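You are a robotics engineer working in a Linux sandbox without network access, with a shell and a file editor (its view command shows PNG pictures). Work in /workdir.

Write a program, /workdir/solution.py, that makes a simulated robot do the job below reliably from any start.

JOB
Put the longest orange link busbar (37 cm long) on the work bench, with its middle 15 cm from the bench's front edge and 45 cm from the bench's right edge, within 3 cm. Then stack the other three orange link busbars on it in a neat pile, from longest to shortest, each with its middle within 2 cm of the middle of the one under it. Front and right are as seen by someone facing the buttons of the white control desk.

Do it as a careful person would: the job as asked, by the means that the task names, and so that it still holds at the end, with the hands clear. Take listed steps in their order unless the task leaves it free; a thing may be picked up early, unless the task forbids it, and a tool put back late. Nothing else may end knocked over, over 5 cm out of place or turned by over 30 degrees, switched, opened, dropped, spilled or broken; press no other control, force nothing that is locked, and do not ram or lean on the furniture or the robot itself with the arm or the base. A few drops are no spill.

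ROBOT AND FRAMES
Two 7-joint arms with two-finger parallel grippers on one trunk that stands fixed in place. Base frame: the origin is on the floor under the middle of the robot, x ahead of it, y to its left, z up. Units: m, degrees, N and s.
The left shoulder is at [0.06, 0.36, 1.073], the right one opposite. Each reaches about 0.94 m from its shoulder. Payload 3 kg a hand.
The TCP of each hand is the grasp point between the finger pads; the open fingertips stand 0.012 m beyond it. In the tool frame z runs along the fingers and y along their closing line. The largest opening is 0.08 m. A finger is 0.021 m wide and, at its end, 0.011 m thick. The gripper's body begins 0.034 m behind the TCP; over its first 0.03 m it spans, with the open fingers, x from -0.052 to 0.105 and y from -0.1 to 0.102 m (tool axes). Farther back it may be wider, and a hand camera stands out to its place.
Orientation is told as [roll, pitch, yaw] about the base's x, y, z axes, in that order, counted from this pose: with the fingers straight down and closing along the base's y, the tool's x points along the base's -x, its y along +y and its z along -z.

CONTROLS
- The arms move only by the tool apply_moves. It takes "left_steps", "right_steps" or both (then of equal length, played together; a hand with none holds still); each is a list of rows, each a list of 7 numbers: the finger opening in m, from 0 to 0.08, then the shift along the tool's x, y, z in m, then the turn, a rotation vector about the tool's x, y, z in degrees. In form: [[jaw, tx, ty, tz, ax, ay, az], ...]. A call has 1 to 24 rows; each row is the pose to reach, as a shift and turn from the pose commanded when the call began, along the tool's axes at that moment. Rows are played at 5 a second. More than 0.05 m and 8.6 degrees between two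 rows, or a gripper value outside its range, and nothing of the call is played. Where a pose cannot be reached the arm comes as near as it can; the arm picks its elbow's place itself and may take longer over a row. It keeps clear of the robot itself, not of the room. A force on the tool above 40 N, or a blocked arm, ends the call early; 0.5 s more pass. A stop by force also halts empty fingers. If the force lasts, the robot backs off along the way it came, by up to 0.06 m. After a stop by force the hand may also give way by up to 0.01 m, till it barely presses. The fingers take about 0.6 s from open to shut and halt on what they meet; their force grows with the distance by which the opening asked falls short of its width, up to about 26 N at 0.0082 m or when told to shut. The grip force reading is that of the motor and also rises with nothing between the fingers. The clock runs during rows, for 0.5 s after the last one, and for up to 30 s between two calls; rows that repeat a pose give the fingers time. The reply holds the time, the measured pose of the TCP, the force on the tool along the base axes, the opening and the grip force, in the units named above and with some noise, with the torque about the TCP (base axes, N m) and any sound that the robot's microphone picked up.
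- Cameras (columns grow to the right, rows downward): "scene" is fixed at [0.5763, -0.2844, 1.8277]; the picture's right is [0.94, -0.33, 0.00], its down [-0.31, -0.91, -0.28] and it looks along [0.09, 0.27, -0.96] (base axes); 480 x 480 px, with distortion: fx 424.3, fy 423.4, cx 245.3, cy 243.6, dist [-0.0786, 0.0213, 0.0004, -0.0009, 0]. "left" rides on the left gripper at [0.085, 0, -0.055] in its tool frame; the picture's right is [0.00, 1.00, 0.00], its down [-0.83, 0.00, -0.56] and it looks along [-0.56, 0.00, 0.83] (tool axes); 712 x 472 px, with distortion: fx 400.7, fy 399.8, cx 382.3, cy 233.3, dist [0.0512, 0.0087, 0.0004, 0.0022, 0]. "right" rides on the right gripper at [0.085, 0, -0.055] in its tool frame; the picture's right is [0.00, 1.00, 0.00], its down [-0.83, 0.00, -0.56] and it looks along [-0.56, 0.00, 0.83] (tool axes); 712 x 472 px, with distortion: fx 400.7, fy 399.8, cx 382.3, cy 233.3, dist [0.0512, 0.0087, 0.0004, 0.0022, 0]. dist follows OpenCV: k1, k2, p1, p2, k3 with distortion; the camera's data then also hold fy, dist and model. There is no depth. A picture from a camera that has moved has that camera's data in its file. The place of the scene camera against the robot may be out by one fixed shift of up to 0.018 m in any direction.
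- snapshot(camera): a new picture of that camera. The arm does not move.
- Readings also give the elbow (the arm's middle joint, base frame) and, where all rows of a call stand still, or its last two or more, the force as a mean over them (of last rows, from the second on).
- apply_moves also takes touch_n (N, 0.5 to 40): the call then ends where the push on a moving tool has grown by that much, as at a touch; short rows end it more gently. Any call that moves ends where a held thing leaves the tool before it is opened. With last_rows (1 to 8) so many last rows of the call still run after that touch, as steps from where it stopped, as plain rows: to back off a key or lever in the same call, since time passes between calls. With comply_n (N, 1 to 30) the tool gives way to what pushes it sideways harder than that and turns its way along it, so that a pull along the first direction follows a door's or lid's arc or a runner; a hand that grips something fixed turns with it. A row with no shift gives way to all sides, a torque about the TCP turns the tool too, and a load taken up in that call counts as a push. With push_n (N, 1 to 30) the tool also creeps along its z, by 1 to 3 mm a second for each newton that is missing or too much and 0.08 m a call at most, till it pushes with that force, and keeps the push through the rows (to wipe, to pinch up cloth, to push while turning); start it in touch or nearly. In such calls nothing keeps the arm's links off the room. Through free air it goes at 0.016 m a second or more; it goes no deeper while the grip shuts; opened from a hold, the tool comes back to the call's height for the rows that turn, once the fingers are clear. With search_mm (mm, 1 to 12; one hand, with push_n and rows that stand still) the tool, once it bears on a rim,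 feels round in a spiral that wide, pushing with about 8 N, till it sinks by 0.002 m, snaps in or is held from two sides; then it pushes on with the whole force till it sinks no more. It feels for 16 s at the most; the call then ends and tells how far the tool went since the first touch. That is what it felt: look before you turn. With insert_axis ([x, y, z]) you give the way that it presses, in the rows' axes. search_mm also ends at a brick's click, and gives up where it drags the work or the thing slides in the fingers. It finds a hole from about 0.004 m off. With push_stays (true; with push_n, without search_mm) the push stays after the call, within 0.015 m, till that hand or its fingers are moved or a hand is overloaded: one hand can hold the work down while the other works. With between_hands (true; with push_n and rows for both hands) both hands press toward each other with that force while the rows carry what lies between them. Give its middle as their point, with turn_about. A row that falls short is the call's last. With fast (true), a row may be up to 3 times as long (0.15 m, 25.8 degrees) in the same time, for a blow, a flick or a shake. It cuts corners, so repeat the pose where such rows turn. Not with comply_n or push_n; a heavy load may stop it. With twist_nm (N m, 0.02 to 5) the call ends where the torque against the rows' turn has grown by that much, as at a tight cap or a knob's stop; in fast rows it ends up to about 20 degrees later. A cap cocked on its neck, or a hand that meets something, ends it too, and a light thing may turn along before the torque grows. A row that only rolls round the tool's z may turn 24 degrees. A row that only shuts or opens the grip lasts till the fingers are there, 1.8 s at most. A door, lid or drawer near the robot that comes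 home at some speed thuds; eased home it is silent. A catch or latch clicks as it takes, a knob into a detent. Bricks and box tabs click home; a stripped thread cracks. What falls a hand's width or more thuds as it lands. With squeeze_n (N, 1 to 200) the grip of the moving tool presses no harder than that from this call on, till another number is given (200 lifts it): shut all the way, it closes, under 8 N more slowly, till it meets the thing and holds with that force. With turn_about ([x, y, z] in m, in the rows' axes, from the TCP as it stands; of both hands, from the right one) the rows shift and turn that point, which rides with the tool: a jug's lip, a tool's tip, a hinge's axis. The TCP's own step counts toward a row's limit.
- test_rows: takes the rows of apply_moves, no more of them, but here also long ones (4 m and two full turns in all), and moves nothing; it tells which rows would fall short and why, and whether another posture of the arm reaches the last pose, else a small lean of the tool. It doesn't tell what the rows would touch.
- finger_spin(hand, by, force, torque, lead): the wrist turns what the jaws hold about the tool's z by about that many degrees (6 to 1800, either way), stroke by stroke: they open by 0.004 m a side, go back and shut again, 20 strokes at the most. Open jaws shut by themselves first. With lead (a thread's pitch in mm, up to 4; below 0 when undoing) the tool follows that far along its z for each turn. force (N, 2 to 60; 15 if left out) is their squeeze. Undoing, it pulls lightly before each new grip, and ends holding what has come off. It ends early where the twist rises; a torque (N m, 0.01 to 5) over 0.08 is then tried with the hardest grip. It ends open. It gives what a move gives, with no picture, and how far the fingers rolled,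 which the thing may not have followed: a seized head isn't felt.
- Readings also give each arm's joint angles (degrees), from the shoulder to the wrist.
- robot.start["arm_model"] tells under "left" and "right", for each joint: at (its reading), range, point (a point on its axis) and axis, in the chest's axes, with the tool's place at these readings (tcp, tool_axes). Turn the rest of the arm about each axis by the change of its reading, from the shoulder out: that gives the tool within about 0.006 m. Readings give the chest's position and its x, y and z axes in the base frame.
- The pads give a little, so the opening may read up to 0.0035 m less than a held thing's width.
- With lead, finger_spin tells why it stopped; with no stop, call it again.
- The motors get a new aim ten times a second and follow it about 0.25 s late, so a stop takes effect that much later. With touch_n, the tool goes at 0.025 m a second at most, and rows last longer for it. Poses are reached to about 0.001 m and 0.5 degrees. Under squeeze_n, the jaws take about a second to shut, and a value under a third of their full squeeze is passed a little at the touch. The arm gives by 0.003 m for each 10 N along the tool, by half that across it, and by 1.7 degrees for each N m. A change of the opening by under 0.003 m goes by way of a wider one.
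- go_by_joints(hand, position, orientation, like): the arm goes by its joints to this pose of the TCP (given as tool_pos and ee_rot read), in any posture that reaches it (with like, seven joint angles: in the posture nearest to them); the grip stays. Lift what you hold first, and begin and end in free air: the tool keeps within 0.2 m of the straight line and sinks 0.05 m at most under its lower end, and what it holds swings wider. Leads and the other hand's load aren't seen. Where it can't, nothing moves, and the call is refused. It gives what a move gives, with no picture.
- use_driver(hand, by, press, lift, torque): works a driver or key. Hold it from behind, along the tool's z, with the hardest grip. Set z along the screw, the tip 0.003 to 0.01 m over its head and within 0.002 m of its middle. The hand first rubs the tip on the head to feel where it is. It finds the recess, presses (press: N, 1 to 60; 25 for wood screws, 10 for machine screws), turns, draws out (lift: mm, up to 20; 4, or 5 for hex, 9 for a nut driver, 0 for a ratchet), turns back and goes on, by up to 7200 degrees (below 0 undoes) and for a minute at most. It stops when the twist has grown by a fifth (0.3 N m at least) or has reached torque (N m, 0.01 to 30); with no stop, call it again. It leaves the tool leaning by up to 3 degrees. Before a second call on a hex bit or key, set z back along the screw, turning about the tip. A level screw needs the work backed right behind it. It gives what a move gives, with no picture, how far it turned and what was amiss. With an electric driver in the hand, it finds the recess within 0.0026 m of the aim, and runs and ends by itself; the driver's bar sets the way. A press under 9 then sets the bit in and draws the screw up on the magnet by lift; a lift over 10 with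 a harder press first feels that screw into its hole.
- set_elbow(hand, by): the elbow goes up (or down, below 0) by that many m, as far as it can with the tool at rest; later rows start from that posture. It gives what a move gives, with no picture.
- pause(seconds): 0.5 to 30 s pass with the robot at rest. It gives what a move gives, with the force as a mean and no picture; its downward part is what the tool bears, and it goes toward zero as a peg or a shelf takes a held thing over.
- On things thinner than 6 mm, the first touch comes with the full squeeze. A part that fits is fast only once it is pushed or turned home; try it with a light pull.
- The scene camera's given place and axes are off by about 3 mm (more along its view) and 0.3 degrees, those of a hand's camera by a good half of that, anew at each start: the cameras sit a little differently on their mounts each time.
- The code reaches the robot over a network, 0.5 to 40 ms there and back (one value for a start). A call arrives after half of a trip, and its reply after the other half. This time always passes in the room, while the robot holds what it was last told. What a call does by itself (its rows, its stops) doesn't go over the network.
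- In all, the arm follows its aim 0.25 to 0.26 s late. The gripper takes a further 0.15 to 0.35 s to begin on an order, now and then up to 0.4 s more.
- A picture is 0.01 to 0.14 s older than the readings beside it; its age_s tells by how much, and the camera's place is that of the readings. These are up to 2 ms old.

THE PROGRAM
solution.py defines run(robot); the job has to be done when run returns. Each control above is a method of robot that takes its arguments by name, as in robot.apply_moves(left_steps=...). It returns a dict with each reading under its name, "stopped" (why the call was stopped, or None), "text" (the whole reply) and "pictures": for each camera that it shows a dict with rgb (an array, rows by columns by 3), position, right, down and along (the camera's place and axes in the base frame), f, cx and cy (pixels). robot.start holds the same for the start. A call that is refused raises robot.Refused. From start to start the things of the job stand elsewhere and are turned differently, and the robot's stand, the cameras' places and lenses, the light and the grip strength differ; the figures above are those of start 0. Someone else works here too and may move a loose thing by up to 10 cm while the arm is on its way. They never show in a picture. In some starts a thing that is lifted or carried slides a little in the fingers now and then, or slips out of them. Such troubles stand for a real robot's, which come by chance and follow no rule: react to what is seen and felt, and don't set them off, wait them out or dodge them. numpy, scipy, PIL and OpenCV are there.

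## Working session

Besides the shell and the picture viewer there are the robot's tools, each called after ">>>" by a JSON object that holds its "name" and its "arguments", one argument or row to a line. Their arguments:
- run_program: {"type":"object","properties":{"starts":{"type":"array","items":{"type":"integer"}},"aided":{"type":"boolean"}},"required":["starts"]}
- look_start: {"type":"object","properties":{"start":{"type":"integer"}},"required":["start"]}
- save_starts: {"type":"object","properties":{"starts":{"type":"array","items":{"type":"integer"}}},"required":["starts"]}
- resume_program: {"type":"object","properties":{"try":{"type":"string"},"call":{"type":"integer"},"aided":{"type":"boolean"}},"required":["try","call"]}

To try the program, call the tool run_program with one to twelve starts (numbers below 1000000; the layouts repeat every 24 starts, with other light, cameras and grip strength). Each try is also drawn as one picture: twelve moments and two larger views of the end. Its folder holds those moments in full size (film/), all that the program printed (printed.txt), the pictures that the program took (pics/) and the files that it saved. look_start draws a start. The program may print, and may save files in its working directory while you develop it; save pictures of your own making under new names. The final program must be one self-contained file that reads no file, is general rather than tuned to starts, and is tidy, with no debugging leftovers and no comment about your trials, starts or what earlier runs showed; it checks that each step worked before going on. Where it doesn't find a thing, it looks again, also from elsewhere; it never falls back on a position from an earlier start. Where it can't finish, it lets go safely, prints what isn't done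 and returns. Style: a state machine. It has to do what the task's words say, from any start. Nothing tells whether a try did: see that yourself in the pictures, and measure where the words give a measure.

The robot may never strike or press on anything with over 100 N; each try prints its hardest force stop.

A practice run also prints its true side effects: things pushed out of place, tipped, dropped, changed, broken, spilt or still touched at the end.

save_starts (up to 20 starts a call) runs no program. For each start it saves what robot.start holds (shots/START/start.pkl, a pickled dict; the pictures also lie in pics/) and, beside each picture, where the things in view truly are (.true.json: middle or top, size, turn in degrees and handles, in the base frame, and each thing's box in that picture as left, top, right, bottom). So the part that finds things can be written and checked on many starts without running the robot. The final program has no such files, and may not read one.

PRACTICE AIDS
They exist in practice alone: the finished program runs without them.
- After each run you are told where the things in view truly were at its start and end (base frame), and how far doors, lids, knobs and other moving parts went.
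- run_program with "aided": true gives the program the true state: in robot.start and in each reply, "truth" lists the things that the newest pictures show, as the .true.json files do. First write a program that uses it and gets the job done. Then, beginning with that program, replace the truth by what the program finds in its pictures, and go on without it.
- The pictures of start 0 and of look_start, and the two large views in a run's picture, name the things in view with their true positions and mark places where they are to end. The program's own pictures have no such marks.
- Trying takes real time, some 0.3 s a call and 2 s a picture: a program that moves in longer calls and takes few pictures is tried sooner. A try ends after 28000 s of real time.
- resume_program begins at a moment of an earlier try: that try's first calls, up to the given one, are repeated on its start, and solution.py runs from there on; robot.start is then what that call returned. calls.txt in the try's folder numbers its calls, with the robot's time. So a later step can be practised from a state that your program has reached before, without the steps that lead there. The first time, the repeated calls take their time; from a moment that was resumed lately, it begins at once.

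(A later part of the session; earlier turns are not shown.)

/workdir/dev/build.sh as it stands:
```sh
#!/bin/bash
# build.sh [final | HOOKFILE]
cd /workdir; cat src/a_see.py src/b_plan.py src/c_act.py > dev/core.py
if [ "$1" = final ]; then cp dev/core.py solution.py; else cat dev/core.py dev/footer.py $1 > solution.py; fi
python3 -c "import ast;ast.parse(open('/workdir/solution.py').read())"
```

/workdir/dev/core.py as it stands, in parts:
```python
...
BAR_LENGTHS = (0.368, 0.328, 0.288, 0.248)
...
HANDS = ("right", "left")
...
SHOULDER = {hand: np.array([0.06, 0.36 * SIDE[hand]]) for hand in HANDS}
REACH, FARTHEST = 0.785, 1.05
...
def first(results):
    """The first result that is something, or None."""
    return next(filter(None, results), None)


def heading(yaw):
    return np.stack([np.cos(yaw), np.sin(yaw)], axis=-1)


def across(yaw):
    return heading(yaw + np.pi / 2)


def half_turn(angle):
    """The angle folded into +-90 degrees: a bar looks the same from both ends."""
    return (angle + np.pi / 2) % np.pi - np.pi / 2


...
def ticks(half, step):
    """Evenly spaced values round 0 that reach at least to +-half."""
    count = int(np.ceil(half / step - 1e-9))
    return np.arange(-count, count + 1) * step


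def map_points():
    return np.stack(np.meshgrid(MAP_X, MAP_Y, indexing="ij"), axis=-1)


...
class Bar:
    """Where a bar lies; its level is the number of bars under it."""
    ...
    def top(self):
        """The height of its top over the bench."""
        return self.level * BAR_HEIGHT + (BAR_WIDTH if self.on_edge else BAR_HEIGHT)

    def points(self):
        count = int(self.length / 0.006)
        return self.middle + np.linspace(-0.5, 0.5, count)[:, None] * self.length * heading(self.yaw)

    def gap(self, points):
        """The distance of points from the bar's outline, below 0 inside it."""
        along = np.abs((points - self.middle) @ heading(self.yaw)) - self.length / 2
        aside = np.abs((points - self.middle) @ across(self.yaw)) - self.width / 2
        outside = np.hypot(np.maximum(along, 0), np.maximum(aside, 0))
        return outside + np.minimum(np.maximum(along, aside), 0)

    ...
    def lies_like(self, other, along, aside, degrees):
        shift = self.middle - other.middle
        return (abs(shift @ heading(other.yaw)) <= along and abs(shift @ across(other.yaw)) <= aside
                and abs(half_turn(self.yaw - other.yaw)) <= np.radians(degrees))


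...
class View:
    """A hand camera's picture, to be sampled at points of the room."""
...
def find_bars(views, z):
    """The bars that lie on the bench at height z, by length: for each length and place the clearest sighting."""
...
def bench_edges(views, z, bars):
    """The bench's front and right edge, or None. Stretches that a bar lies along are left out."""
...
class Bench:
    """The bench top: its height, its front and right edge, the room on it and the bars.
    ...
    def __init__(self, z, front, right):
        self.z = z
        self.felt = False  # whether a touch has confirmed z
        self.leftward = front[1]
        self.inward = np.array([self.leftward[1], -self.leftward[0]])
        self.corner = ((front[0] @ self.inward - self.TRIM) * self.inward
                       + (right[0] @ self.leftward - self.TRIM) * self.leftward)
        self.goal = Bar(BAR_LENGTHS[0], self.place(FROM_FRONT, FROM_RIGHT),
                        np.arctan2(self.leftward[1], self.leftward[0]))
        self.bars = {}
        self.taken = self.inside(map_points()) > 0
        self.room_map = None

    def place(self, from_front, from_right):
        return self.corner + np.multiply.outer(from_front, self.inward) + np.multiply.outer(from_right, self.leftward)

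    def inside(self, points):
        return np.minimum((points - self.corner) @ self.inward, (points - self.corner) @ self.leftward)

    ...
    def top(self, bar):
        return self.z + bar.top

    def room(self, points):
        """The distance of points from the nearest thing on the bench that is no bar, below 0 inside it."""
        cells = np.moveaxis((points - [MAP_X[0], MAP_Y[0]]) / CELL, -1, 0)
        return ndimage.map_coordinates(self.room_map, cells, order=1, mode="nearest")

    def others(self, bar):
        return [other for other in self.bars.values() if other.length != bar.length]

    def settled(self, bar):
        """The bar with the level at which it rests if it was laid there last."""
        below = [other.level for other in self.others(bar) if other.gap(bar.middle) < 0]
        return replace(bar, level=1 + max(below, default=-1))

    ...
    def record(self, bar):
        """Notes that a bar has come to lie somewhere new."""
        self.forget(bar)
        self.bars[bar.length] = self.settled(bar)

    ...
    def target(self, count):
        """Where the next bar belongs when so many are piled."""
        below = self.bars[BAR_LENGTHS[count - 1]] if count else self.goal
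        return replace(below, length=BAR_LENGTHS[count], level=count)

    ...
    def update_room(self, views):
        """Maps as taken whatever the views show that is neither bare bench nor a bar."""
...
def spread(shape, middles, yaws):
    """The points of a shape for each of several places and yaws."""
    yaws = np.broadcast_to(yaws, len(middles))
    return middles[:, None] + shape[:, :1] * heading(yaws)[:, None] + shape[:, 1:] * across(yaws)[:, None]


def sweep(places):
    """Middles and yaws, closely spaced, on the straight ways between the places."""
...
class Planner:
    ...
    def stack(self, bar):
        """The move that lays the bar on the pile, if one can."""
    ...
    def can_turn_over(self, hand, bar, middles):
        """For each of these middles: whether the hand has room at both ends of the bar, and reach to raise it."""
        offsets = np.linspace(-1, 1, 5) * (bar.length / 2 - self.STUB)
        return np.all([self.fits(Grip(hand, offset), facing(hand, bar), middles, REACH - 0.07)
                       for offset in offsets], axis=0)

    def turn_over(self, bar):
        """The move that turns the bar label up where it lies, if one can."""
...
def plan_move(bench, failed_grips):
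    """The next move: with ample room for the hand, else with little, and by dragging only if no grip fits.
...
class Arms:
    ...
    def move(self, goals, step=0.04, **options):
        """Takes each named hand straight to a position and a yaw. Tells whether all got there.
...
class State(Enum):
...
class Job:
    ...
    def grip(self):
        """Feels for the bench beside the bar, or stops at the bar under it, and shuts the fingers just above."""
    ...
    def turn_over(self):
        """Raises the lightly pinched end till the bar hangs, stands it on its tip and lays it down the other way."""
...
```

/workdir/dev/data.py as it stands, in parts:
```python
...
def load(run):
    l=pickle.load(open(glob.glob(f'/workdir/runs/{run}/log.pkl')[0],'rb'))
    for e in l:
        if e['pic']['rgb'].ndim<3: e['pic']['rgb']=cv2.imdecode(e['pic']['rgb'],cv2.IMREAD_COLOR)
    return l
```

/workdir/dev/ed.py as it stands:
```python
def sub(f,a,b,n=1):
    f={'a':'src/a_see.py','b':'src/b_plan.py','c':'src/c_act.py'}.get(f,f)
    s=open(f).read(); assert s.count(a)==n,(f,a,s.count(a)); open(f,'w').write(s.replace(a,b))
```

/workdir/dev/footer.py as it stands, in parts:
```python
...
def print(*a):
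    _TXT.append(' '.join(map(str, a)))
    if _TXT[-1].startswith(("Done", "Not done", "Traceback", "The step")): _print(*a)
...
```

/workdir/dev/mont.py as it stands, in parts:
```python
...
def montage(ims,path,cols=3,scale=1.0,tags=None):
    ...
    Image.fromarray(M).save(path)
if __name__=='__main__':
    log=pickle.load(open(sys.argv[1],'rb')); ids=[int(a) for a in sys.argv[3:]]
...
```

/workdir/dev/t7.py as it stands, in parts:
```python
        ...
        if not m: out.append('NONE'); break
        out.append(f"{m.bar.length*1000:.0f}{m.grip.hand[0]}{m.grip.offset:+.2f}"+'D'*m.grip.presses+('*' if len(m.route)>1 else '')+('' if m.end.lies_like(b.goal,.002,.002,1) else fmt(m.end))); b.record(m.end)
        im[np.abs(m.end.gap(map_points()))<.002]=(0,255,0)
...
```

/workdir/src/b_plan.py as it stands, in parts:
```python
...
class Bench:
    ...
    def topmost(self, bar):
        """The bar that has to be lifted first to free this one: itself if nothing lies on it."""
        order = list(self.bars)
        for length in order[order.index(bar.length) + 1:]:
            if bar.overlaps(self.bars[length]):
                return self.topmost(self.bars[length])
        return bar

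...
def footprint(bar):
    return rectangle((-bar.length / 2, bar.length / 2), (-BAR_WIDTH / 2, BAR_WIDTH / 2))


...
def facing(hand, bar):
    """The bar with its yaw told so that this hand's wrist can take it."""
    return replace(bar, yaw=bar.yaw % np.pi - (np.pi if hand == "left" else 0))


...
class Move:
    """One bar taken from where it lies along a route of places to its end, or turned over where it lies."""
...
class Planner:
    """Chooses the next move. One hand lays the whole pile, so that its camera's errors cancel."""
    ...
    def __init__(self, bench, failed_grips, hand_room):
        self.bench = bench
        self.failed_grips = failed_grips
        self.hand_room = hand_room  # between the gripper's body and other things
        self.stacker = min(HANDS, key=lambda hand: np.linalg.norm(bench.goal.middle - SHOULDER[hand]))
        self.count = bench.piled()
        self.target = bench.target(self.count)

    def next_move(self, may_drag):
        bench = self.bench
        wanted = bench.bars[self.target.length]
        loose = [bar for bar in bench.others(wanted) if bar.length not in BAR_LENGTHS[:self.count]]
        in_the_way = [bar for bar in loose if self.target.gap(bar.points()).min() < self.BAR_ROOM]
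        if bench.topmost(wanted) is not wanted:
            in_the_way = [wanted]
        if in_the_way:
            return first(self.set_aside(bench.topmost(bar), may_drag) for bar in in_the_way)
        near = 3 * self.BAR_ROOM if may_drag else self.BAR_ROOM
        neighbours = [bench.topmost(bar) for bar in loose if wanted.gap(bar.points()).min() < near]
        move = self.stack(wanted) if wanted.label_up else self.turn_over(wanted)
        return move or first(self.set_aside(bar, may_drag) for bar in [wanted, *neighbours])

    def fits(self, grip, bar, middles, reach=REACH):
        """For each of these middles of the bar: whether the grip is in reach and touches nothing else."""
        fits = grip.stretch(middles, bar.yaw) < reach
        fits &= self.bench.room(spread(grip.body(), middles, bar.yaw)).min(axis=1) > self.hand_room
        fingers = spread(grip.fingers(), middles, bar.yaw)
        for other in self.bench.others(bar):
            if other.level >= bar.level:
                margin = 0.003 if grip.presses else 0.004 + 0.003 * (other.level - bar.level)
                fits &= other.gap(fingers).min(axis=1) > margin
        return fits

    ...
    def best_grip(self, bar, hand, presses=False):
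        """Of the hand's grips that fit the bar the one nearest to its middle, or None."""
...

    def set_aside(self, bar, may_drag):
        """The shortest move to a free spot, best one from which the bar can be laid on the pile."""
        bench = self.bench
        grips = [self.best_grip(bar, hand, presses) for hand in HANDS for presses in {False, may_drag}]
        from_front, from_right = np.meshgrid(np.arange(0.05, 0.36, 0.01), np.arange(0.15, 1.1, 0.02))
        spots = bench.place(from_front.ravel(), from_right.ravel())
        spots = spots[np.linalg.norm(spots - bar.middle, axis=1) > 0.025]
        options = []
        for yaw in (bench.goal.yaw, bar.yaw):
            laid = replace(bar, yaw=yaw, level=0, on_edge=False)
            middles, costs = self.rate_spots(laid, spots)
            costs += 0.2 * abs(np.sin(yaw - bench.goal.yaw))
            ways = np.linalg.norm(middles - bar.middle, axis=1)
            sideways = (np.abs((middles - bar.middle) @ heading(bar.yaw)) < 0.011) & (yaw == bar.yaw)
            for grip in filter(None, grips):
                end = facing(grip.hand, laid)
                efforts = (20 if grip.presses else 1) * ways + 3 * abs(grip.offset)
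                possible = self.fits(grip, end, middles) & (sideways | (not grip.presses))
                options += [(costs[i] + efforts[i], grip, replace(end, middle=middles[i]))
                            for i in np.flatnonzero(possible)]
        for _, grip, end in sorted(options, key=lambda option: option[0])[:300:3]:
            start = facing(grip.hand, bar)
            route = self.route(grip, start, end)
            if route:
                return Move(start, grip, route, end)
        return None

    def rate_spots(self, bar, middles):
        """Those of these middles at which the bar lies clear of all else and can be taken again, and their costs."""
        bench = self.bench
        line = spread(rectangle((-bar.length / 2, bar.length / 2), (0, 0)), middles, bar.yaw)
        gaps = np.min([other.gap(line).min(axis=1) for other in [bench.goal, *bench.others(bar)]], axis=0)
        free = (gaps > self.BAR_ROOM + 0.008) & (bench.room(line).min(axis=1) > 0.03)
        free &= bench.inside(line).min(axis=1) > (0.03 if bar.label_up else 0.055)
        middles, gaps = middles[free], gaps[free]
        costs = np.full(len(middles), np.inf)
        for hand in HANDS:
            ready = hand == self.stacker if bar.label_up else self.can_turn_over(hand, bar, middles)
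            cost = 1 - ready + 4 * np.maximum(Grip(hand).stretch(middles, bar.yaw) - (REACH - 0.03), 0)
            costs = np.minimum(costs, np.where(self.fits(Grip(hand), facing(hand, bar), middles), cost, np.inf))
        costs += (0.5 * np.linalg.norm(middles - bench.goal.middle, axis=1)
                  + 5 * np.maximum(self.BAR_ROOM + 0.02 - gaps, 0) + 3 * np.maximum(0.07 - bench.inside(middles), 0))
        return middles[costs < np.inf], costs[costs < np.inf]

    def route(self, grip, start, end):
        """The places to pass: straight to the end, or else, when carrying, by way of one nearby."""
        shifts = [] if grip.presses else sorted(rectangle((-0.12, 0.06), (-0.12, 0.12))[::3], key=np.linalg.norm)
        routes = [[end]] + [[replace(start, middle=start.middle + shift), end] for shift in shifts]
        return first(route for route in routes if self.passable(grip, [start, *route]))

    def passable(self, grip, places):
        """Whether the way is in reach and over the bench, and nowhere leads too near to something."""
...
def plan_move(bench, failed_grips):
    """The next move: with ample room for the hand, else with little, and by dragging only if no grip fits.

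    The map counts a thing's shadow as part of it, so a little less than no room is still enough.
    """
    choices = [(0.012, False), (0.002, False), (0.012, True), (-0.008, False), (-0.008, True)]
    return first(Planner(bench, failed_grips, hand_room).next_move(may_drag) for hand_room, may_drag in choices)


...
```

```bash
cd /workdir; python3 - <<'E'
import sys; sys.path.insert(0,'dev')
from ed import sub
sub('a','from copy import copy\n','from collections import Counter\nfrom copy import copy\n')
sub('b','''        self.bars = {}
        self.taken''','''        self.bars = {}
        self.moves_label_down = Counter()
        self.taken''')
sub('b','''    def piled(self):
''','''    def needs_turning(self, bar):
        """Whether the bar has fallen over. One that could not be turned back in many moves may stay label down."""
        return bar.on_edge or (not bar.label_up and self.moves_label_down[bar.length] < 8)

    def piled(self):
''')
sub('b','''            if not (bar and bar.label_up and bar.level == count and bar.lies_like(self.target(count), *tolerance)):
                return count
''','''            in_place = bar and bar.level == count and bar.lies_like(self.target(count), *tolerance)
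            if not in_place or self.needs_turning(bar):
                return count
''')
sub('b','move = self.stack(wanted) if wanted.label_up else self.turn_over(wanted)','move = self.turn_over(wanted) if bench.needs_turning(wanted) else self.stack(wanted)')
sub('b','''        bench = self.bench
        line = spread(''','''        bench, turn = self.bench, self.bench.needs_turning(bar)
        line = spread(''')
sub('b','(0.03 if bar.label_up else 0.055)','(0.055 if turn else 0.03)')
sub('b','ready = hand == self.stacker if bar.label_up else self.can_turn_over(hand, bar, middles)','ready = self.can_turn_over(hand, bar, middles) if turn else hand == self.stacker')
sub('b','''    return max([bench.top(other) for other in bench.others(start) if other.gap(swept).min() < 0.015] + [bench.z]) + 0.014''',
'''    tops = [bench.top(other) for other in bench.others(start) if other.gap(swept).min() < 0.015]
    return max(tops, default=bench.z) + 0.014''')
sub('c','''            self.fruitless_plans = 0
            return State.APPROACH''','''            self.fruitless_plans = 0
            self.bench.moves_label_down[self.move.bar.length] += not self.move.bar.label_up
            return State.APPROACH''')
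E
dev/build.sh
cat > dev/mk_benches.py <<'E'
import sys,time;sys.path[:0]=['dev']
from data import *
from core import *
out={}
for pat in ('005_*','007_*','013_*','014_*','015_*'):
  for f in glob.glob(f'runs/{pat}/log.pkl'):
    i=int(re.search(r'start(\d+)',f).group(1))
    if i in out: continue
    l=load(f.split('/')[1])
    if not pat.startswith('005'): l=l[:6]
    vs=[View(e['pic'],*e['pose'],e['jaw']) for e in l]
    bars=list(find_bars(vs,.86).values()); b=Bench(.86,*bench_edges(vs,.86,bars))
    for x in bars: b.record(x)
    b.update_room(vs); out[i]=dict(corner=b.corner,leftward=b.leftward,room=b.room_map,bars=[vars(x) for x in bars]); print(i,len(bars),end='; ')
pickle.dump(out,open('dev/benches.pkl','wb'))
E
python3 dev/mk_benches.py
cat > dev/mc.py <<'E'
# mc.py first last : planner Monte Carlo
import sys,time,pickle;sys.path[:0]=['dev']
from core import *
B=pickle.load(open('dev/benches.pkl','rb')); keys=sorted(B)
def fmt(b): return f"{b.length*1000:.0f}({b.middle[0]:.3f},{b.middle[1]:.3f},{np.degrees(b.yaw):.0f},L{b.level}{'' if b.label_up else ',E' if b.on_edge else ',D'})"
def trial(seed):
    rng=np.random.default_rng(seed); i=keys[seed%len(keys)]; d=B[i]
    b=Bench(.86,(d['corner'],d['leftward']),(d['corner'],None)); b.corner=d['corner']; b.goal=replace(b.goal,middle=b.place(.15,.45)); b.room_map=d['room']
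    for x in d['bars']: b.record(Bar(**x))
    log=[f'layout {i} goal {fmt(b.goal)} '+' '.join(map(fmt,b.bars.values()))]; pslip=rng.choice([0,.3]); ndist=rng.integers(1,3); drags=0
    when=set(rng.choice(6,ndist,replace=False))
    for n in range(40):
        if b.piled()==4: return 'ok',n,drags,log
        m=plan_move(b,[])
        if not m: return 'NONE',n,drags,log
        b.moves_label_down[m.bar.length]+=not m.bar.label_up
        log.append(f"{m.grip.hand[0]}{m.grip.offset:+.2f}"+'DRAG'*m.grip.presses+'TURN'*m.turns_over+' '+fmt(m.bar)+'->'+fmt(m.end))
        if n in when and m.bar.level==0:
            for _ in range(100):
                x=replace(m.bar,middle=m.bar.middle+rng.uniform(.04,.1)*heading(rng.uniform(0,7)))
                if b.inside(x.points()).min()>.012 and b.room(x.points()).min()>.008 and all(o.gap(x.points()).min()>.012 for o in b.others(x)):
                    b.record(x); log.append('  disturbed '+fmt(x)); break
            continue
        drags+=m.grip.presses
        if m.turns_over: b.record(replace(m.bar,label_up=True)); continue
        if not m.grip.presses and rng.random()<pslip:
            ms,ys=sweep([m.bar,*m.route,m.end]); k=rng.integers(len(ms)); x=replace(m.bar,middle=ms[k]+rng.normal(0,.003,2),yaw=ys[k]+rng.normal(0,.02),level=0)
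            if b.settled(x).level==0 and any(o.gap(x.points()).min()<.011 for o in b.others(x)):
                o=min(b.others(x),key=lambda o:o.gap(x.points()).min())
                if abs(half_turn(o.yaw-x.yaw))<.1:
                    s=np.sign((x.middle-o.middle)@across(o.yaw))*across(o.yaw)
                    while o.gap(x.points()).min()<.012: x=replace(x,middle=x.middle+.002*s)
                    x=replace(x,middle=x.middle+rng.uniform(0,.02)*s,label_up=rng.random()<.5)
            b.record(x); log.append('  slipped '+fmt(b.bars[x.length])); continue
        b.record(replace(m.end,label_up=m.bar.label_up,middle=m.end.middle+rng.normal(0,.001,2)))
    return 'LOOP',n,drags,log
if __name__=='__main__':
    if len(sys.argv)==2:
        r=trial(int(sys.argv[1])); print(r[:3]); print(*r[3][:30],sep='\n'); sys.exit()
    R=[]
    for seed in range(int(sys.argv[1]),int(sys.argv[2])):
        r=trial(seed); R.append(r)
        if r[0]!='ok' or r[1]>17: print(seed,r[:3],flush=True)
    print('n',len(R),'mean moves',np.mean([r[1] for r in R]),'with drags',np.mean([r[2]>0 for r in R]))
E
export OMP_NUM_THREADS=1; (timeout 500 python3 dev/mc.py 0 150 > /tmp/mc0.txt & timeout 500 python3 dev/mc.py 150 300 > /tmp/mc1.txt; wait); cat /tmp/mc0.txt /tmp/mc1.txt
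```

```text
17 4; 9 4; 21 4; 6 4; 18 4; 22 4; 5 4; 3 4; 12 4; 10 4; 0 4; 16 4; 1 4; 14 4; 19 4; 2 4; 15 4; 4 4; 11 4; 7 4; 23 4; 20 4; 0 ('NONE', 3, 0)
7 ('NONE', 4, 0)
8 ('NONE', 3, 0)
15 ('LOOP', 39, 0)
17 ('NONE', 1, 0)
22 ('NONE', 5, 1)
41 ('NONE', 6, 0)
65 ('NONE', 4, 0)
83 ('NONE', 5, 0)
88 ('NONE', 26, 1)
90 ('NONE', 9, 0)
95 ('NONE', 1, 0)
108 ('NONE', 5, 0)
109 ('NONE', 2, 0)
110 ('NONE', 6, 0)
117 ('NONE', 2, 0)
127 ('NONE', 10, 0)
129 ('NONE', 4, 0)
132 ('NONE', 2, 0)
134 ('NONE', 3, 0)
146 ('NONE', 3, 0)
148 ('NONE', 3, 0)
n 150 mean moves 8.926666666666666 with drags 0.2
152 ('NONE', 4, 0)
154 ('NONE', 3, 0)
156 ('NONE', 9, 0)
173 ('NONE', 5, 0)
176 ('NONE', 1, 0)
178 ('NONE', 7, 0)
183 ('NONE', 6, 0)
209 ('LOOP', 39, 0)
215 ('NONE', 2, 0)
216 ('NONE', 2, 0)
217 ('NONE', 6, 0)
225 ('ok', 21, 1)
230 ('NONE', 6, 0)
239 ('NONE', 3, 0)
253 ('NONE', 3, 0)
261 ('NONE', 4, 0)
269 ('NONE', 9, 0)
271 ('NONE', 4, 0)
274 ('NONE', 2, 0)
282 ('NONE', 3, 0)
283 ('NONE', 4, 0)
n 150 mean moves 8.76 with drags 0.25333333333333335
```

```bash
cd /workdir; for s in 0 7 8 17 22 41 65 83 90 95 108 109 117 152 176 215; do python3 dev/mc.py $s | (head -2; tail -3) | cut -c1-170; done 2>&1 | head -5;  for s in 0 7 8 17 22 41 65 83 90 95 108 109 117 152 176 215; do python3 dev/mc.py $s > /tmp/o; head -2 /tmp/o | tail -1; tail -n +3 /tmp/o | tail -2; done; python3 dev/mc.py 15 | head -16;  python3 dev/mc.py 209 | head -16
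```

```text
('NONE', 3, 0)
layout 0 goal 368(0.758,-0.160,90,L0) 368(0.655,-0.246,90,L0) 328(0.837,-0.150,133,L0) 288(0.680,0.201,90,L0) 248(0.792,0.217,90,L0)
('NONE', 4, 0)
layout 7 goal 368(0.756,-0.166,90,L0) 368(0.650,-0.201,90,L0) 328(0.858,-0.163,155,L0) 288(0.677,0.199,90,L0) 248(0.776,0.199,90,L0)
('NONE', 3, 0)
layout 0 goal 368(0.758,-0.160,90,L0) 368(0.655,-0.246,90,L0) 328(0.837,-0.150,133,L0) 288(0.680,0.201,90,L0) 248(0.792,0.217,90,L0)
r+0.10 328(0.862,-0.155,134,L0)->328(0.818,-0.259,90,L0)
  disturbed 328(0.911,-0.167,134,L0)
layout 7 goal 368(0.756,-0.166,90,L0) 368(0.650,-0.201,90,L0) 328(0.858,-0.163,155,L0) 288(0.677,0.199,90,L0) 248(0.776,0.199,90,L0)
r+0.00 328(0.816,-0.206,90,L0)->328(0.756,-0.166,90,L1)
  disturbed 328(0.785,-0.288,90,L0)
layout 9 goal 368(0.706,-0.163,90,L0) 368(0.598,-0.223,90,L0) 328(0.781,-0.073,94,L0) 288(0.625,0.201,90,L0) 248(0.731,0.217,56,L0)
  disturbed 328(0.826,-0.031,94,L0)
l+0.05 248(0.731,0.217,-124,L0)->248(0.626,-0.124,-90,L0)
layout 19 goal 368(0.756,-0.164,90,L0) 368(0.644,-0.175,90,L0) 328(0.842,-0.140,129,L0) 288(0.678,0.267,78,L0) 248(0.788,0.173,92,L0)
r+0.08 328(0.842,-0.140,129,L0)->328(0.816,-0.244,90,L0)
  disturbed 328(0.846,-0.078,129,L0)
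layout 0 goal 368(0.758,-0.160,90,L0) 368(0.655,-0.246,90,L0) 328(0.837,-0.150,133,L0) 288(0.680,0.201,90,L0) 248(0.792,0.217,90,L0)
  disturbed 328(0.868,-0.137,90,L0)
l+0.00DRAG 248(0.792,0.217,-90,L0)->248(0.747,0.220,-90,L0)
layout 21 goal 368(0.707,-0.210,90,L0) 368(0.592,-0.165,90,L0) 328(0.789,-0.154,102,L0) 288(0.626,0.150,90,L0) 248(0.725,0.150,90,L0)
l+0.00 248(0.732,0.110,-90,L0)->248(0.636,0.070,-90,L0)
  disturbed 248(0.758,0.075,-90,L0)
layout 23 goal 368(0.707,-0.217,90,L0) 368(0.611,-0.325,90,L0) 328(0.789,-0.255,90,L0) 288(0.628,0.151,90,L0) 248(0.755,0.201,86,L0)
l+0.05DRAG 248(0.755,0.201,-94,L0)->248(0.686,0.203,-94,L0)
  disturbed 248(0.794,0.214,-94,L0)
layout 19 goal 368(0.756,-0.164,90,L0) 368(0.644,-0.175,90,L0) 328(0.842,-0.140,129,L0) 288(0.678,0.267,78,L0) 248(0.788,0.173,92,L0)
  disturbed 328(0.856,-0.168,90,L0)
l+0.00 248(0.788,0.173,-88,L0)->248(0.686,-0.064,-90,L0)
layout 2 goal 368(0.708,-0.116,90,L0) 368(0.593,-0.229,90,L0) 328(0.764,-0.163,96,L0) 288(0.630,0.232,92,L0) 248(0.727,0.249,90,L0)
l+0.00 248(0.689,0.248,-89,L0)->248(0.686,0.284,-89,L0)
r+0.00 288(0.625,0.084,90,L0)->288(0.617,0.044,90,L0)
layout 7 goal 368(0.756,-0.166,90,L0) 368(0.650,-0.201,90,L0) 328(0.858,-0.163,155,L0) 288(0.677,0.199,90,L0) 248(0.776,0.199,90,L0)
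r+0.05 328(0.858,-0.163,155,L0)->328(0.816,-0.206,90,L0)
  disturbed 328(0.887,-0.101,155,L0)
layout 22 goal 368(0.707,-0.159,90,L0) 368(0.584,-0.111,90,L0) 328(0.785,-0.112,97,L0) 288(0.628,0.201,90,L0) 248(0.716,0.264,80,L0)
l+0.06DRAG 248(0.758,0.313,-100,L0)->248(0.685,0.320,-100,L0)
  disturbed 248(0.784,0.410,-100,L0)
layout 23 goal 368(0.707,-0.217,90,L0) 368(0.611,-0.325,90,L0) 328(0.789,-0.255,90,L0) 288(0.628,0.151,90,L0) 248(0.755,0.201,86,L0)
r+0.02 328(0.789,-0.255,90,L0)->328(0.708,-0.217,90,L1)
  disturbed 328(0.743,-0.273,90,L0)
layout 7 goal 368(0.756,-0.166,90,L0) 368(0.650,-0.201,90,L0) 328(0.858,-0.163,155,L0) 288(0.677,0.199,90,L0) 248(0.776,0.199,90,L0)
r+0.05 328(0.868,-0.220,155,L0)->328(0.816,-0.206,90,L0)
  disturbed 328(0.887,-0.160,155,L0)
layout 22 goal 368(0.707,-0.159,90,L0) 368(0.584,-0.111,90,L0) 328(0.785,-0.112,97,L0) 288(0.628,0.201,90,L0) 248(0.716,0.264,80,L0)
  disturbed 328(0.805,-0.022,97,L0)
l+0.07 248(0.716,0.264,-100,L0)->248(0.617,-0.120,-90,L0)
layout 0 goal 368(0.758,-0.160,90,L0) 368(0.655,-0.246,90,L0) 328(0.837,-0.150,133,L0) 288(0.680,0.201,90,L0) 248(0.792,0.217,90,L0)
r+0.05 328(0.837,-0.150,133,L0)->328(0.818,-0.219,90,L0)
  disturbed 328(0.841,-0.099,133,L0)
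layout 19 goal 368(0.756,-0.164,90,L0) 368(0.644,-0.175,90,L0) 328(0.842,-0.140,129,L0) 288(0.678,0.267,78,L0) 248(0.788,0.173,92,L0)
r+0.00 328(0.797,-0.142,129,L0)->328(0.816,-0.184,90,L0)
  disturbed 328(0.871,-0.154,129,L0)
('LOOP', 39, 0)
layout 17 goal 368(0.707,-0.211,90,L0) 368(0.593,-0.341,90,L0) 328(0.799,-0.289,90,L0) 288(0.627,0.148,90,L0) 248(0.727,0.147,90,L0)
r+0.00 368(0.593,-0.341,90,L0)->368(0.707,-0.211,90,L0)
  slipped 368(0.642,-0.289,91,L0)
r+0.00 368(0.642,-0.289,91,L0)->368(0.707,-0.211,90,L0)
r+0.06 328(0.799,-0.289,90,L0)->328(0.778,-0.231,90,L0)
r+0.00 328(0.780,-0.230,90,L0)->328(0.706,-0.210,90,L1)
  disturbed 328(0.735,-0.261,90,L0)
r+0.00DRAG 328(0.735,-0.261,90,L0)->328(0.768,-0.251,90,L0)
  disturbed 328(0.669,-0.190,90,L0)
r+0.00 288(0.627,0.148,90,L0)->288(0.606,0.128,90,L0)
r-0.10 248(0.727,0.147,90,L0)->248(0.777,-0.131,90,L0)
r+0.00 288(0.604,0.127,90,L0)->288(0.606,0.088,90,L0)
r+0.00 248(0.778,-0.129,90,L0)->248(0.777,-0.171,90,L0)
  slipped 248(0.780,-0.145,90,L0)
r+0.00 288(0.606,0.088,90,L0)->288(0.606,0.048,90,L0)
('LOOP', 39, 0)
layout 12 goal 368(0.757,-0.163,90,L0) 368(0.661,-0.187,90,L0) 328(0.800,-0.232,100,L0) 288(0.680,0.250,79,L0) 248(0.779,0.199,90,L0)
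r+0.00 328(0.800,-0.232,100,L0)->328(0.827,-0.243,90,L0)
r+0.00 368(0.661,-0.187,90,L0)->368(0.757,-0.163,90,L0)
r+0.00 328(0.827,-0.243,90,L0)->328(0.757,-0.164,90,L1)
  slipped 328(0.814,-0.169,91,L0)
r+0.00 328(0.814,-0.169,91,L0)->328(0.757,-0.164,90,L1)
  disturbed 328(0.790,-0.134,91,L0)
l+0.02 248(0.779,0.199,-90,L0)->248(0.687,-0.083,-90,L0)
r+0.00 248(0.686,-0.082,90,L0)->248(0.687,-0.123,90,L0)
  slipped 248(0.688,-0.123,90,L0)
r+0.00 248(0.688,-0.123,90,L0)->248(0.687,-0.163,90,L0)
  slipped 248(0.690,-0.123,89,L0)
r+0.00 248(0.690,-0.123,89,L0)->248(0.687,-0.163,90,L0)
r+0.00 248(0.686,-0.164,90,L0)->248(0.687,-0.203,90,L0)
r+0.00 248(0.688,-0.202,90,L0)->248(0.687,-0.163,90,L0)
```

```bash
cd /workdir; python3 - <<'E'
import re,glob,numpy as np
seen=set()
for f in sorted(glob.glob('runs/*/log.txt')):
    L=open(f).read().split('\n')
    for i,l in enumerate(L):
        if 'TRUTH moved' in l:
            nxt=' '.join(L[i+1:i+4])
            if 'approach' in nxt or 'not where' in nxt:
                n=[float(x) for x in re.findall(r'-?\d+\.?\d*',l)]
                d=np.array(n[6:8])-n[1:3]
                print(f[5:-8],n[0],n[1:5],'->',n[6:10],d.round(3),round(np.hypot(*d),3))
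E
```

```text
007_start15 0.328 [0.777, -0.232, 0.864, 90.0] -> [0.781, -0.307, 0.864, 90.0] [ 0.004 -0.075] 0.075
007_start19 0.248 [0.683, 0.057, 0.864, -90.0] -> [0.662, -0.014, 0.864, -90.0] [-0.021 -0.071] 0.074
007_start2 0.288 [0.637, 0.119, 0.864, 90.0] -> [0.593, 0.072, 0.864, 90.0] [-0.044 -0.047] 0.064
013_start0 0.288 [0.68, 0.2, 0.864, -90.0] -> [0.675, 0.121, 0.864, -90.0] [-0.005 -0.079] 0.079
013_start14 0.288 [0.646, -0.162, 0.864, -90.0] -> [0.637, -0.222, 0.864, -90.0] [-0.009 -0.06 ] 0.061
014_start21 0.288 [0.624, 0.143, 0.864, 90.0] -> [0.647, 0.198, 0.864, 90.0] [0.023 0.055] 0.06
014_start9 0.328 [0.739, -0.173, 0.864, -88.0] -> [0.745, -0.227, 0.864, -88.0] [ 0.006 -0.054] 0.054
015_start17 0.288 [0.63, 0.15, 0.864, -90.0] -> [0.655, 0.105, 0.864, -90.0] [ 0.025 -0.045] 0.051
015_start18 0.248 [0.59, -0.216, 0.864, 94.0] -> [0.54, -0.206, 0.864, 94.0] [-0.05  0.01] 0.051
015_start3 0.328 [0.75, -0.104, 0.864, 86.0] -> [0.771, -0.02, 0.864, 86.0] [0.021 0.084] 0.087
015_start9 0.288 [0.63, 0.2, 0.864, -90.0] -> [0.59, 0.27, 0.864, -90.0] [-0.04  0.07] 0.081
017_start10 0.328 [0.797, -0.235, 0.864, -91.0] -> [0.775, -0.178, 0.864, -91.0] [-0.022  0.057] 0.061
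017_start21 0.328 [0.637, -0.234, 0.864, -90.0] -> [0.586, -0.198, 0.864, -90.0] [-0.051  0.036] 0.062
```

```bash
cd /workdir; python3 - <<'E'
import pickle,numpy as np
s=pickle.load(open('shots/0/start.pkl','rb')); m=s['arm_model']['right']
print({k:v for k,v in m.items() if k!='joints'} if isinstance(m,dict) else '')
for j in m['joints']: print(j)
import json
for i in (0,9):
  th={(t['name'],tuple(t.get('centre') or t.get('top'))):t['size'] for c in('scene','left','right') for t in json.load(open(f'/workdir/shots/{i}/pics/000_{c}.true.json'))['things'] if 'size' in t}
  print([(k[0],k[1],v) for k,v in th.items() if 'button' not in k[0] and 'busbar' not in k[0]])
E
python3 - <<'E'
import sys,pickle; sys.path[:0]=['dev']
from core import *; from mont import montage
B=pickle.load(open('dev/benches.pkl','rb')); ims=[];tags=[]
for i in (0,7,9,19,22,23):
    d=B[i]; im=np.dstack([(d['room']<0)*120]*3).astype('u1'); P=map_points()
    im[(P[...,0]<d['corner'][0])|(P[...,1]<d['corner'][1])]=(0,0,70)
    for x in d['bars']: im[Bar(**x).gap(P)<0]=(255,120,0)
    for h in HANDS: im[np.abs(np.linalg.norm(P-SHOULDER[h],axis=-1)-REACH)<.002]=(0,255,0)
    ims.append(cv2.resize(im[70:220,120:450][::-1,::-1],None,fx=2,fy=2,interpolation=0)); tags.append(i)
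montage(ims,'dev/m.png',2,1,tags)
E
```

```text
{'at': [8.84, -11.58, 6.43, 127.19, 1.43, 64.33, 14.53], 'range': [[-164.0, 164.0], [-99.0, 99.0], [-164.0, 164.0], [6.0, 174.0], [-164.0, 164.0], [-33.0, 179.0], [-209.0, 119.0]], 'point': [[0.06, -0.36, 0.0], [0.06, -0.36, 0.0], [-0.0027, -0.3697, 0.3096], [0.0753, -0.3483, 0.326], [0.4444, -0.2506, 0.234], [0.4444, -0.2506, 0.234], [0.5296, -0.2285, 0.127]], 'axis': [[0.0, 0.0, 1.0], [-0.1536, 0.9881, 0.0], [-0.1984, -0.0308, 0.9796], [-0.261, 0.9651, -0.0225], [0.8725, 0.2259, -0.4332], [-0.2506, 0.9681, 0.0], [0.0001, 0.0, -1.0]], 'slides': [False, False, False, False, False, False, False], 'tcp': [0.5296, -0.2285, 0.027], 'tool_axes': [[-1.0, 0.0002, -0.0001], [0.0002, 1.0, 0.0], [0.0001, 0.0, -1.0]]}Traceback (most recent call last):
  File "<stdin>", line 4, in <module>
KeyError: 'joints'
```

View /workdir/dev/m.png

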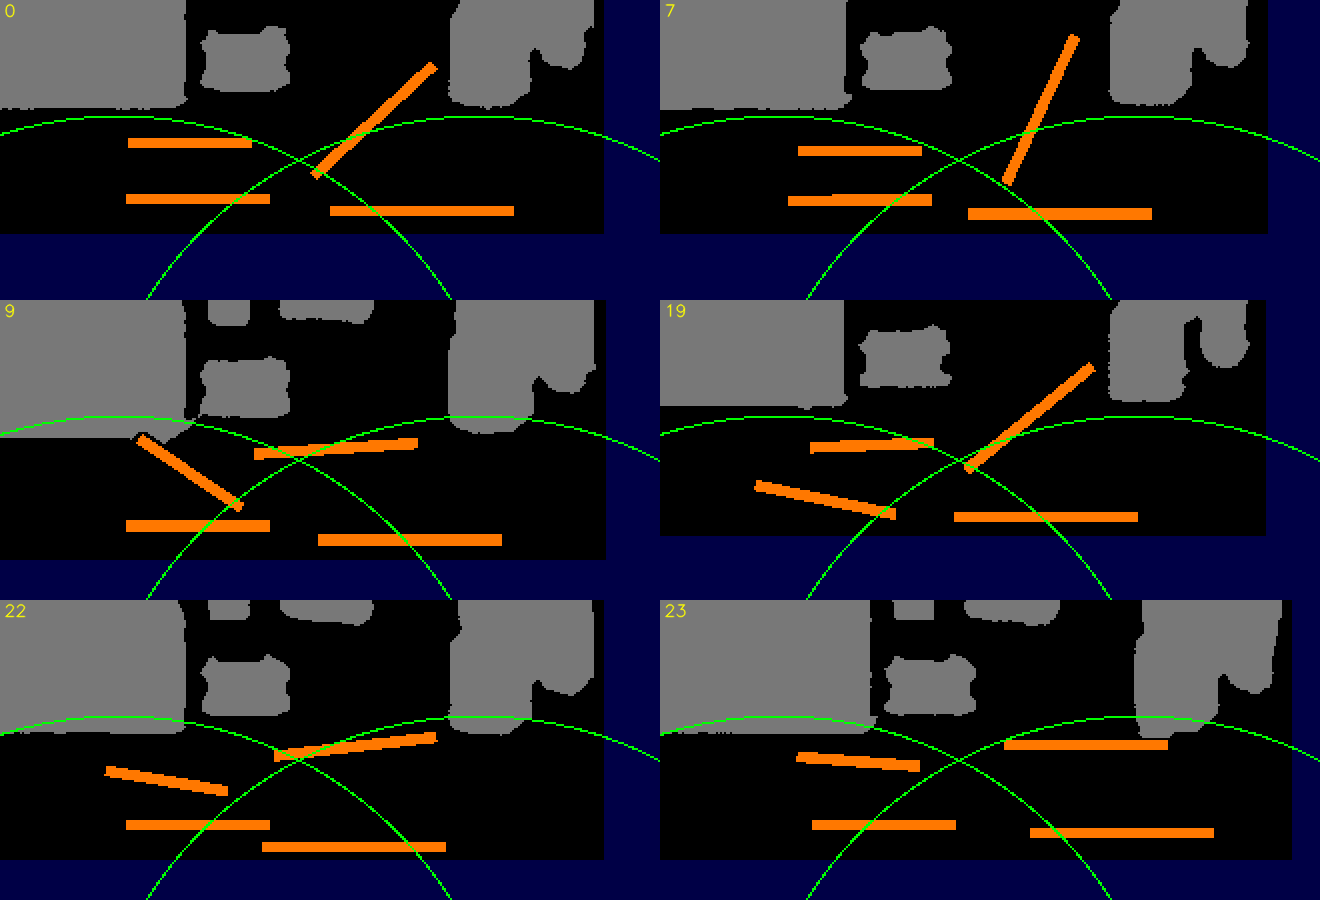

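```bash
cd /workdir; cp -r src dev/src_018; python3 - <<'E'
import sys; sys.path.insert(0,'dev')
from ed import sub
s=open('src/b_plan.py').read()
a=s.index('    def next_move(self, may_drag):'); b=s.index('    def fits(self')
s=s[:a]+'''    def urgent(self):
        """The bars that lie on the next one or in its place, or else that one itself."""
        if self.bench.topmost(self.wanted) is not self.wanted:
            return [self.bench.topmost(self.wanted)]
        in_the_way = [bar for bar in self.loose if self.target.gap(bar.points()).min() < self.BAR_ROOM]
        return [self.bench.topmost(bar) for bar in in_the_way] or [self.wanted]

    def by_carrying(self):
        bars = self.urgent()
        advance = self.turn_over if self.bench.needs_turning(self.wanted) else self.stack
        return (bars[0] is self.wanted and advance(self.wanted)) or first(map(self.set_aside, bars))

    def by_dragging(self):
        return first(map(self.drag, self.urgent()))

    def by_making_room(self):
        """A move that takes another bar away from one that cannot be moved."""
        stuck = self.urgent()[0]
        near = [self.bench.topmost(bar) for bar in [self.wanted, *self.loose]
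                if bar is not stuck and stuck.gap(bar.points()).min() < 2.5 * self.BAR_ROOM]
        return first(self.set_aside(bar, away_from=stuck) for bar in near) or first(map(self.drag, near))

'''+s[b:]
a=s.index('    def set_aside(self, bar, may_drag):'); b=s.index('    def rate_spots(self')
s=s[:a]+'''    def set_aside(self, bar, away_from=None):
        """The shortest carry to a free spot, best one from which the bar can be laid on the pile."""
        bench = self.bench
        grips = list(filter(None, (self.best_grip(bar, hand) for hand in HANDS)))
        from_front, from_right = np.meshgrid(np.arange(0.05, 0.36, 0.01), np.arange(0.15, 1.1, 0.02))
        spots = bench.place(from_front.ravel(), from_right.ravel())
        spots = spots[np.linalg.norm(spots - bar.middle, axis=1) > 0.025]
        options = []
        for yaw in (bench.goal.yaw, bar.yaw) if grips else ():
            laid = replace(bar, yaw=yaw, level=0)
            middles, costs = self.rate_spots(laid, spots)
            costs += 0.2 * abs(np.sin(yaw - bench.goal.yaw)) + np.linalg.norm(middles - bar.middle, axis=1)
            if away_from:
                costs[away_from.gap(spread(footprint(laid), middles, yaw)).min(axis=1) < 3 * self.BAR_ROOM] = np.inf
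            for grip in grips:
                end = facing(grip.hand, laid)
                options += [(costs[i] + 3 * abs(grip.offset), grip, replace(end, middle=middles[i]))
                            for i in np.flatnonzero(self.fits(grip, end, middles) & (costs < np.inf))]
        for _, grip, end in sorted(options, key=lambda option: option[0])[:300:3]:
            start = facing(grip.hand, bar)
            route = self.route(grip, start, end)
            if route:
                return Move(start, grip, route, end)
        return None

    def drag(self, bar):
        """The shortest sideways slide to where the bar can be pinched, even if it lags a little, and carried off."""
        presses = list(filter(None, (self.best_grip(bar, hand, presses=True) for hand in HANDS)))
        options = []
        for shift in ticks(0.12, 0.01) if presses else ():
            end, short = (replace(bar, middle=bar.middle + way * across(bar.yaw), level=0, on_edge=False)
                          for way in (shift, shift - 0.008 * np.sign(shift)))
            if abs(shift) < 0.015 or self.bench.inside(end.points()).min() < 0.015:
                continue
            pinches = [self.best_grip(short, hand) and self.best_grip(end, hand) for hand in HANDS]
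            options += [(abs(shift) + 0.5 * abs(pinch.offset) + abs(press.offset), press, end)
                        for pinch in pinches if pinch for press in presses]
        for _, press, end in sorted(options, key=lambda option: option[0]):
            start, end = facing(press.hand, bar), facing(press.hand, end)
            if self.passable(press, [start, end]) and self.set_aside(end):
                return Move(start, press, [end], end)
        return None

'''+s[b:]
open('src/b_plan.py','w').write(s)
sub('b','''        self.target = bench.target(self.count)
''','''        self.target = bench.target(self.count)
        self.wanted = bench.bars[self.target.length]
        self.loose = [bar for bar in bench.others(self.wanted) if bar.length not in BAR_LENGTHS[:self.count]]
''')
sub('b','''or else, when carrying, by way of one nearby."""
        shifts = [] if grip.presses else sorted(''','''or else by way of one nearby."""
        shifts = sorted(''')
sub('b','''    choices = [(0.012, False), (0.002, False), (0.012, True), (-0.008, False), (-0.008, True)]
    return first(Planner(bench, failed_grips, hand_room).next_move(may_drag) for hand_room, may_drag in choices)
''','''    ample, little, least = (Planner(bench, failed_grips, hand_room) for hand_room in (0.012, 0.002, -0.008))
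    ways = (ample.by_carrying, little.by_carrying, ample.by_dragging, little.by_dragging, least.by_carrying,
            least.by_dragging, little.by_making_room)
    return first(way() for way in ways)
''')
E
dev/build.sh; cat > dev/mc.sh <<'E'
export OMP_NUM_THREADS=1; a=$1; n=$2; (timeout 560 python3 dev/mc.py $a $((a+n)) > /tmp/mc0.txt & timeout 560 python3 dev/mc.py $((a+n)) $((a+2*n)) > /tmp/mc1.txt; wait); cat /tmp/mc0.txt /tmp/mc1.txt | tr '\n' ';'
E
cat > dev/mcv.py <<'E'
# show end states of failing trials
import sys;sys.path[:0]=['dev']
import mc,core; from core import *; from mont import montage
last={}
def spy(b,f):
    last['b']=b; return core.plan_move(b,f)
mc.plan_move=spy; ims=[];tags=[]
for s in map(int,sys.argv[1:]):
    r=mc.trial(s); b=last['b']; P=map_points(); im=np.dstack([(b.room_map<0)*120]*3).astype('u1'); im[b.inside(P)<0]=(0,0,70)
    im[np.abs(b.goal.gap(P))<.002]=(0,200,200)
    for x in b.bars.values(): im[x.gap(P)<0]=(255,0,0) if x.length==BAR_LENGTHS[min(b.piled(),3)] else (255,160,0)
    for h in HANDS: im[np.abs(np.linalg.norm(P-SHOULDER[h],axis=-1)-REACH)<.002]=(0,255,0)
    ims.append(im[70:220,130:430][::-1,::-1]); tags.append(f'{s} {r[0]}')
montage(ims,'dev/m.png',4,1,tags)
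E
bash dev/mc.sh 0 150
```

```text
0 ('NONE', 3, 0);8 ('NONE', 2, 0);17 ('NONE', 1, 0);22 ('NONE', 4, 0);65 ('NONE', 4, 0);83 ('NONE', 5, 0);108 ('NONE', 5, 0);110 ('NONE', 6, 0);127 ('NONE', 10, 0);129 ('NONE', 4, 0);132 ('NONE', 2, 0);146 ('NONE', 3, 0);n 150 mean moves 9.013333333333334 with drags 0.24;173 ('NONE', 5, 0);178 ('NONE', 6, 0);183 ('NONE', 6, 0);215 ('NONE', 3, 0);216 ('NONE', 5, 1);217 ('NONE', 6, 0);230 ('NONE', 6, 0);239 ('NONE', 3, 0);261 ('NONE', 4, 0);271 ('NONE', 8, 0);282 ('NONE', 3, 0);283 ('NONE', 5, 1);n 150 mean moves 9.0 with drags 0.3333333333333333;
```

```bash
cd /workdir; python3 dev/mcv.py 0 8 17 22 65 83 108 110 127 129 132 146 173 178 183 215 216 217 230 239 261 271 282 283
```

```text
(no output)
```

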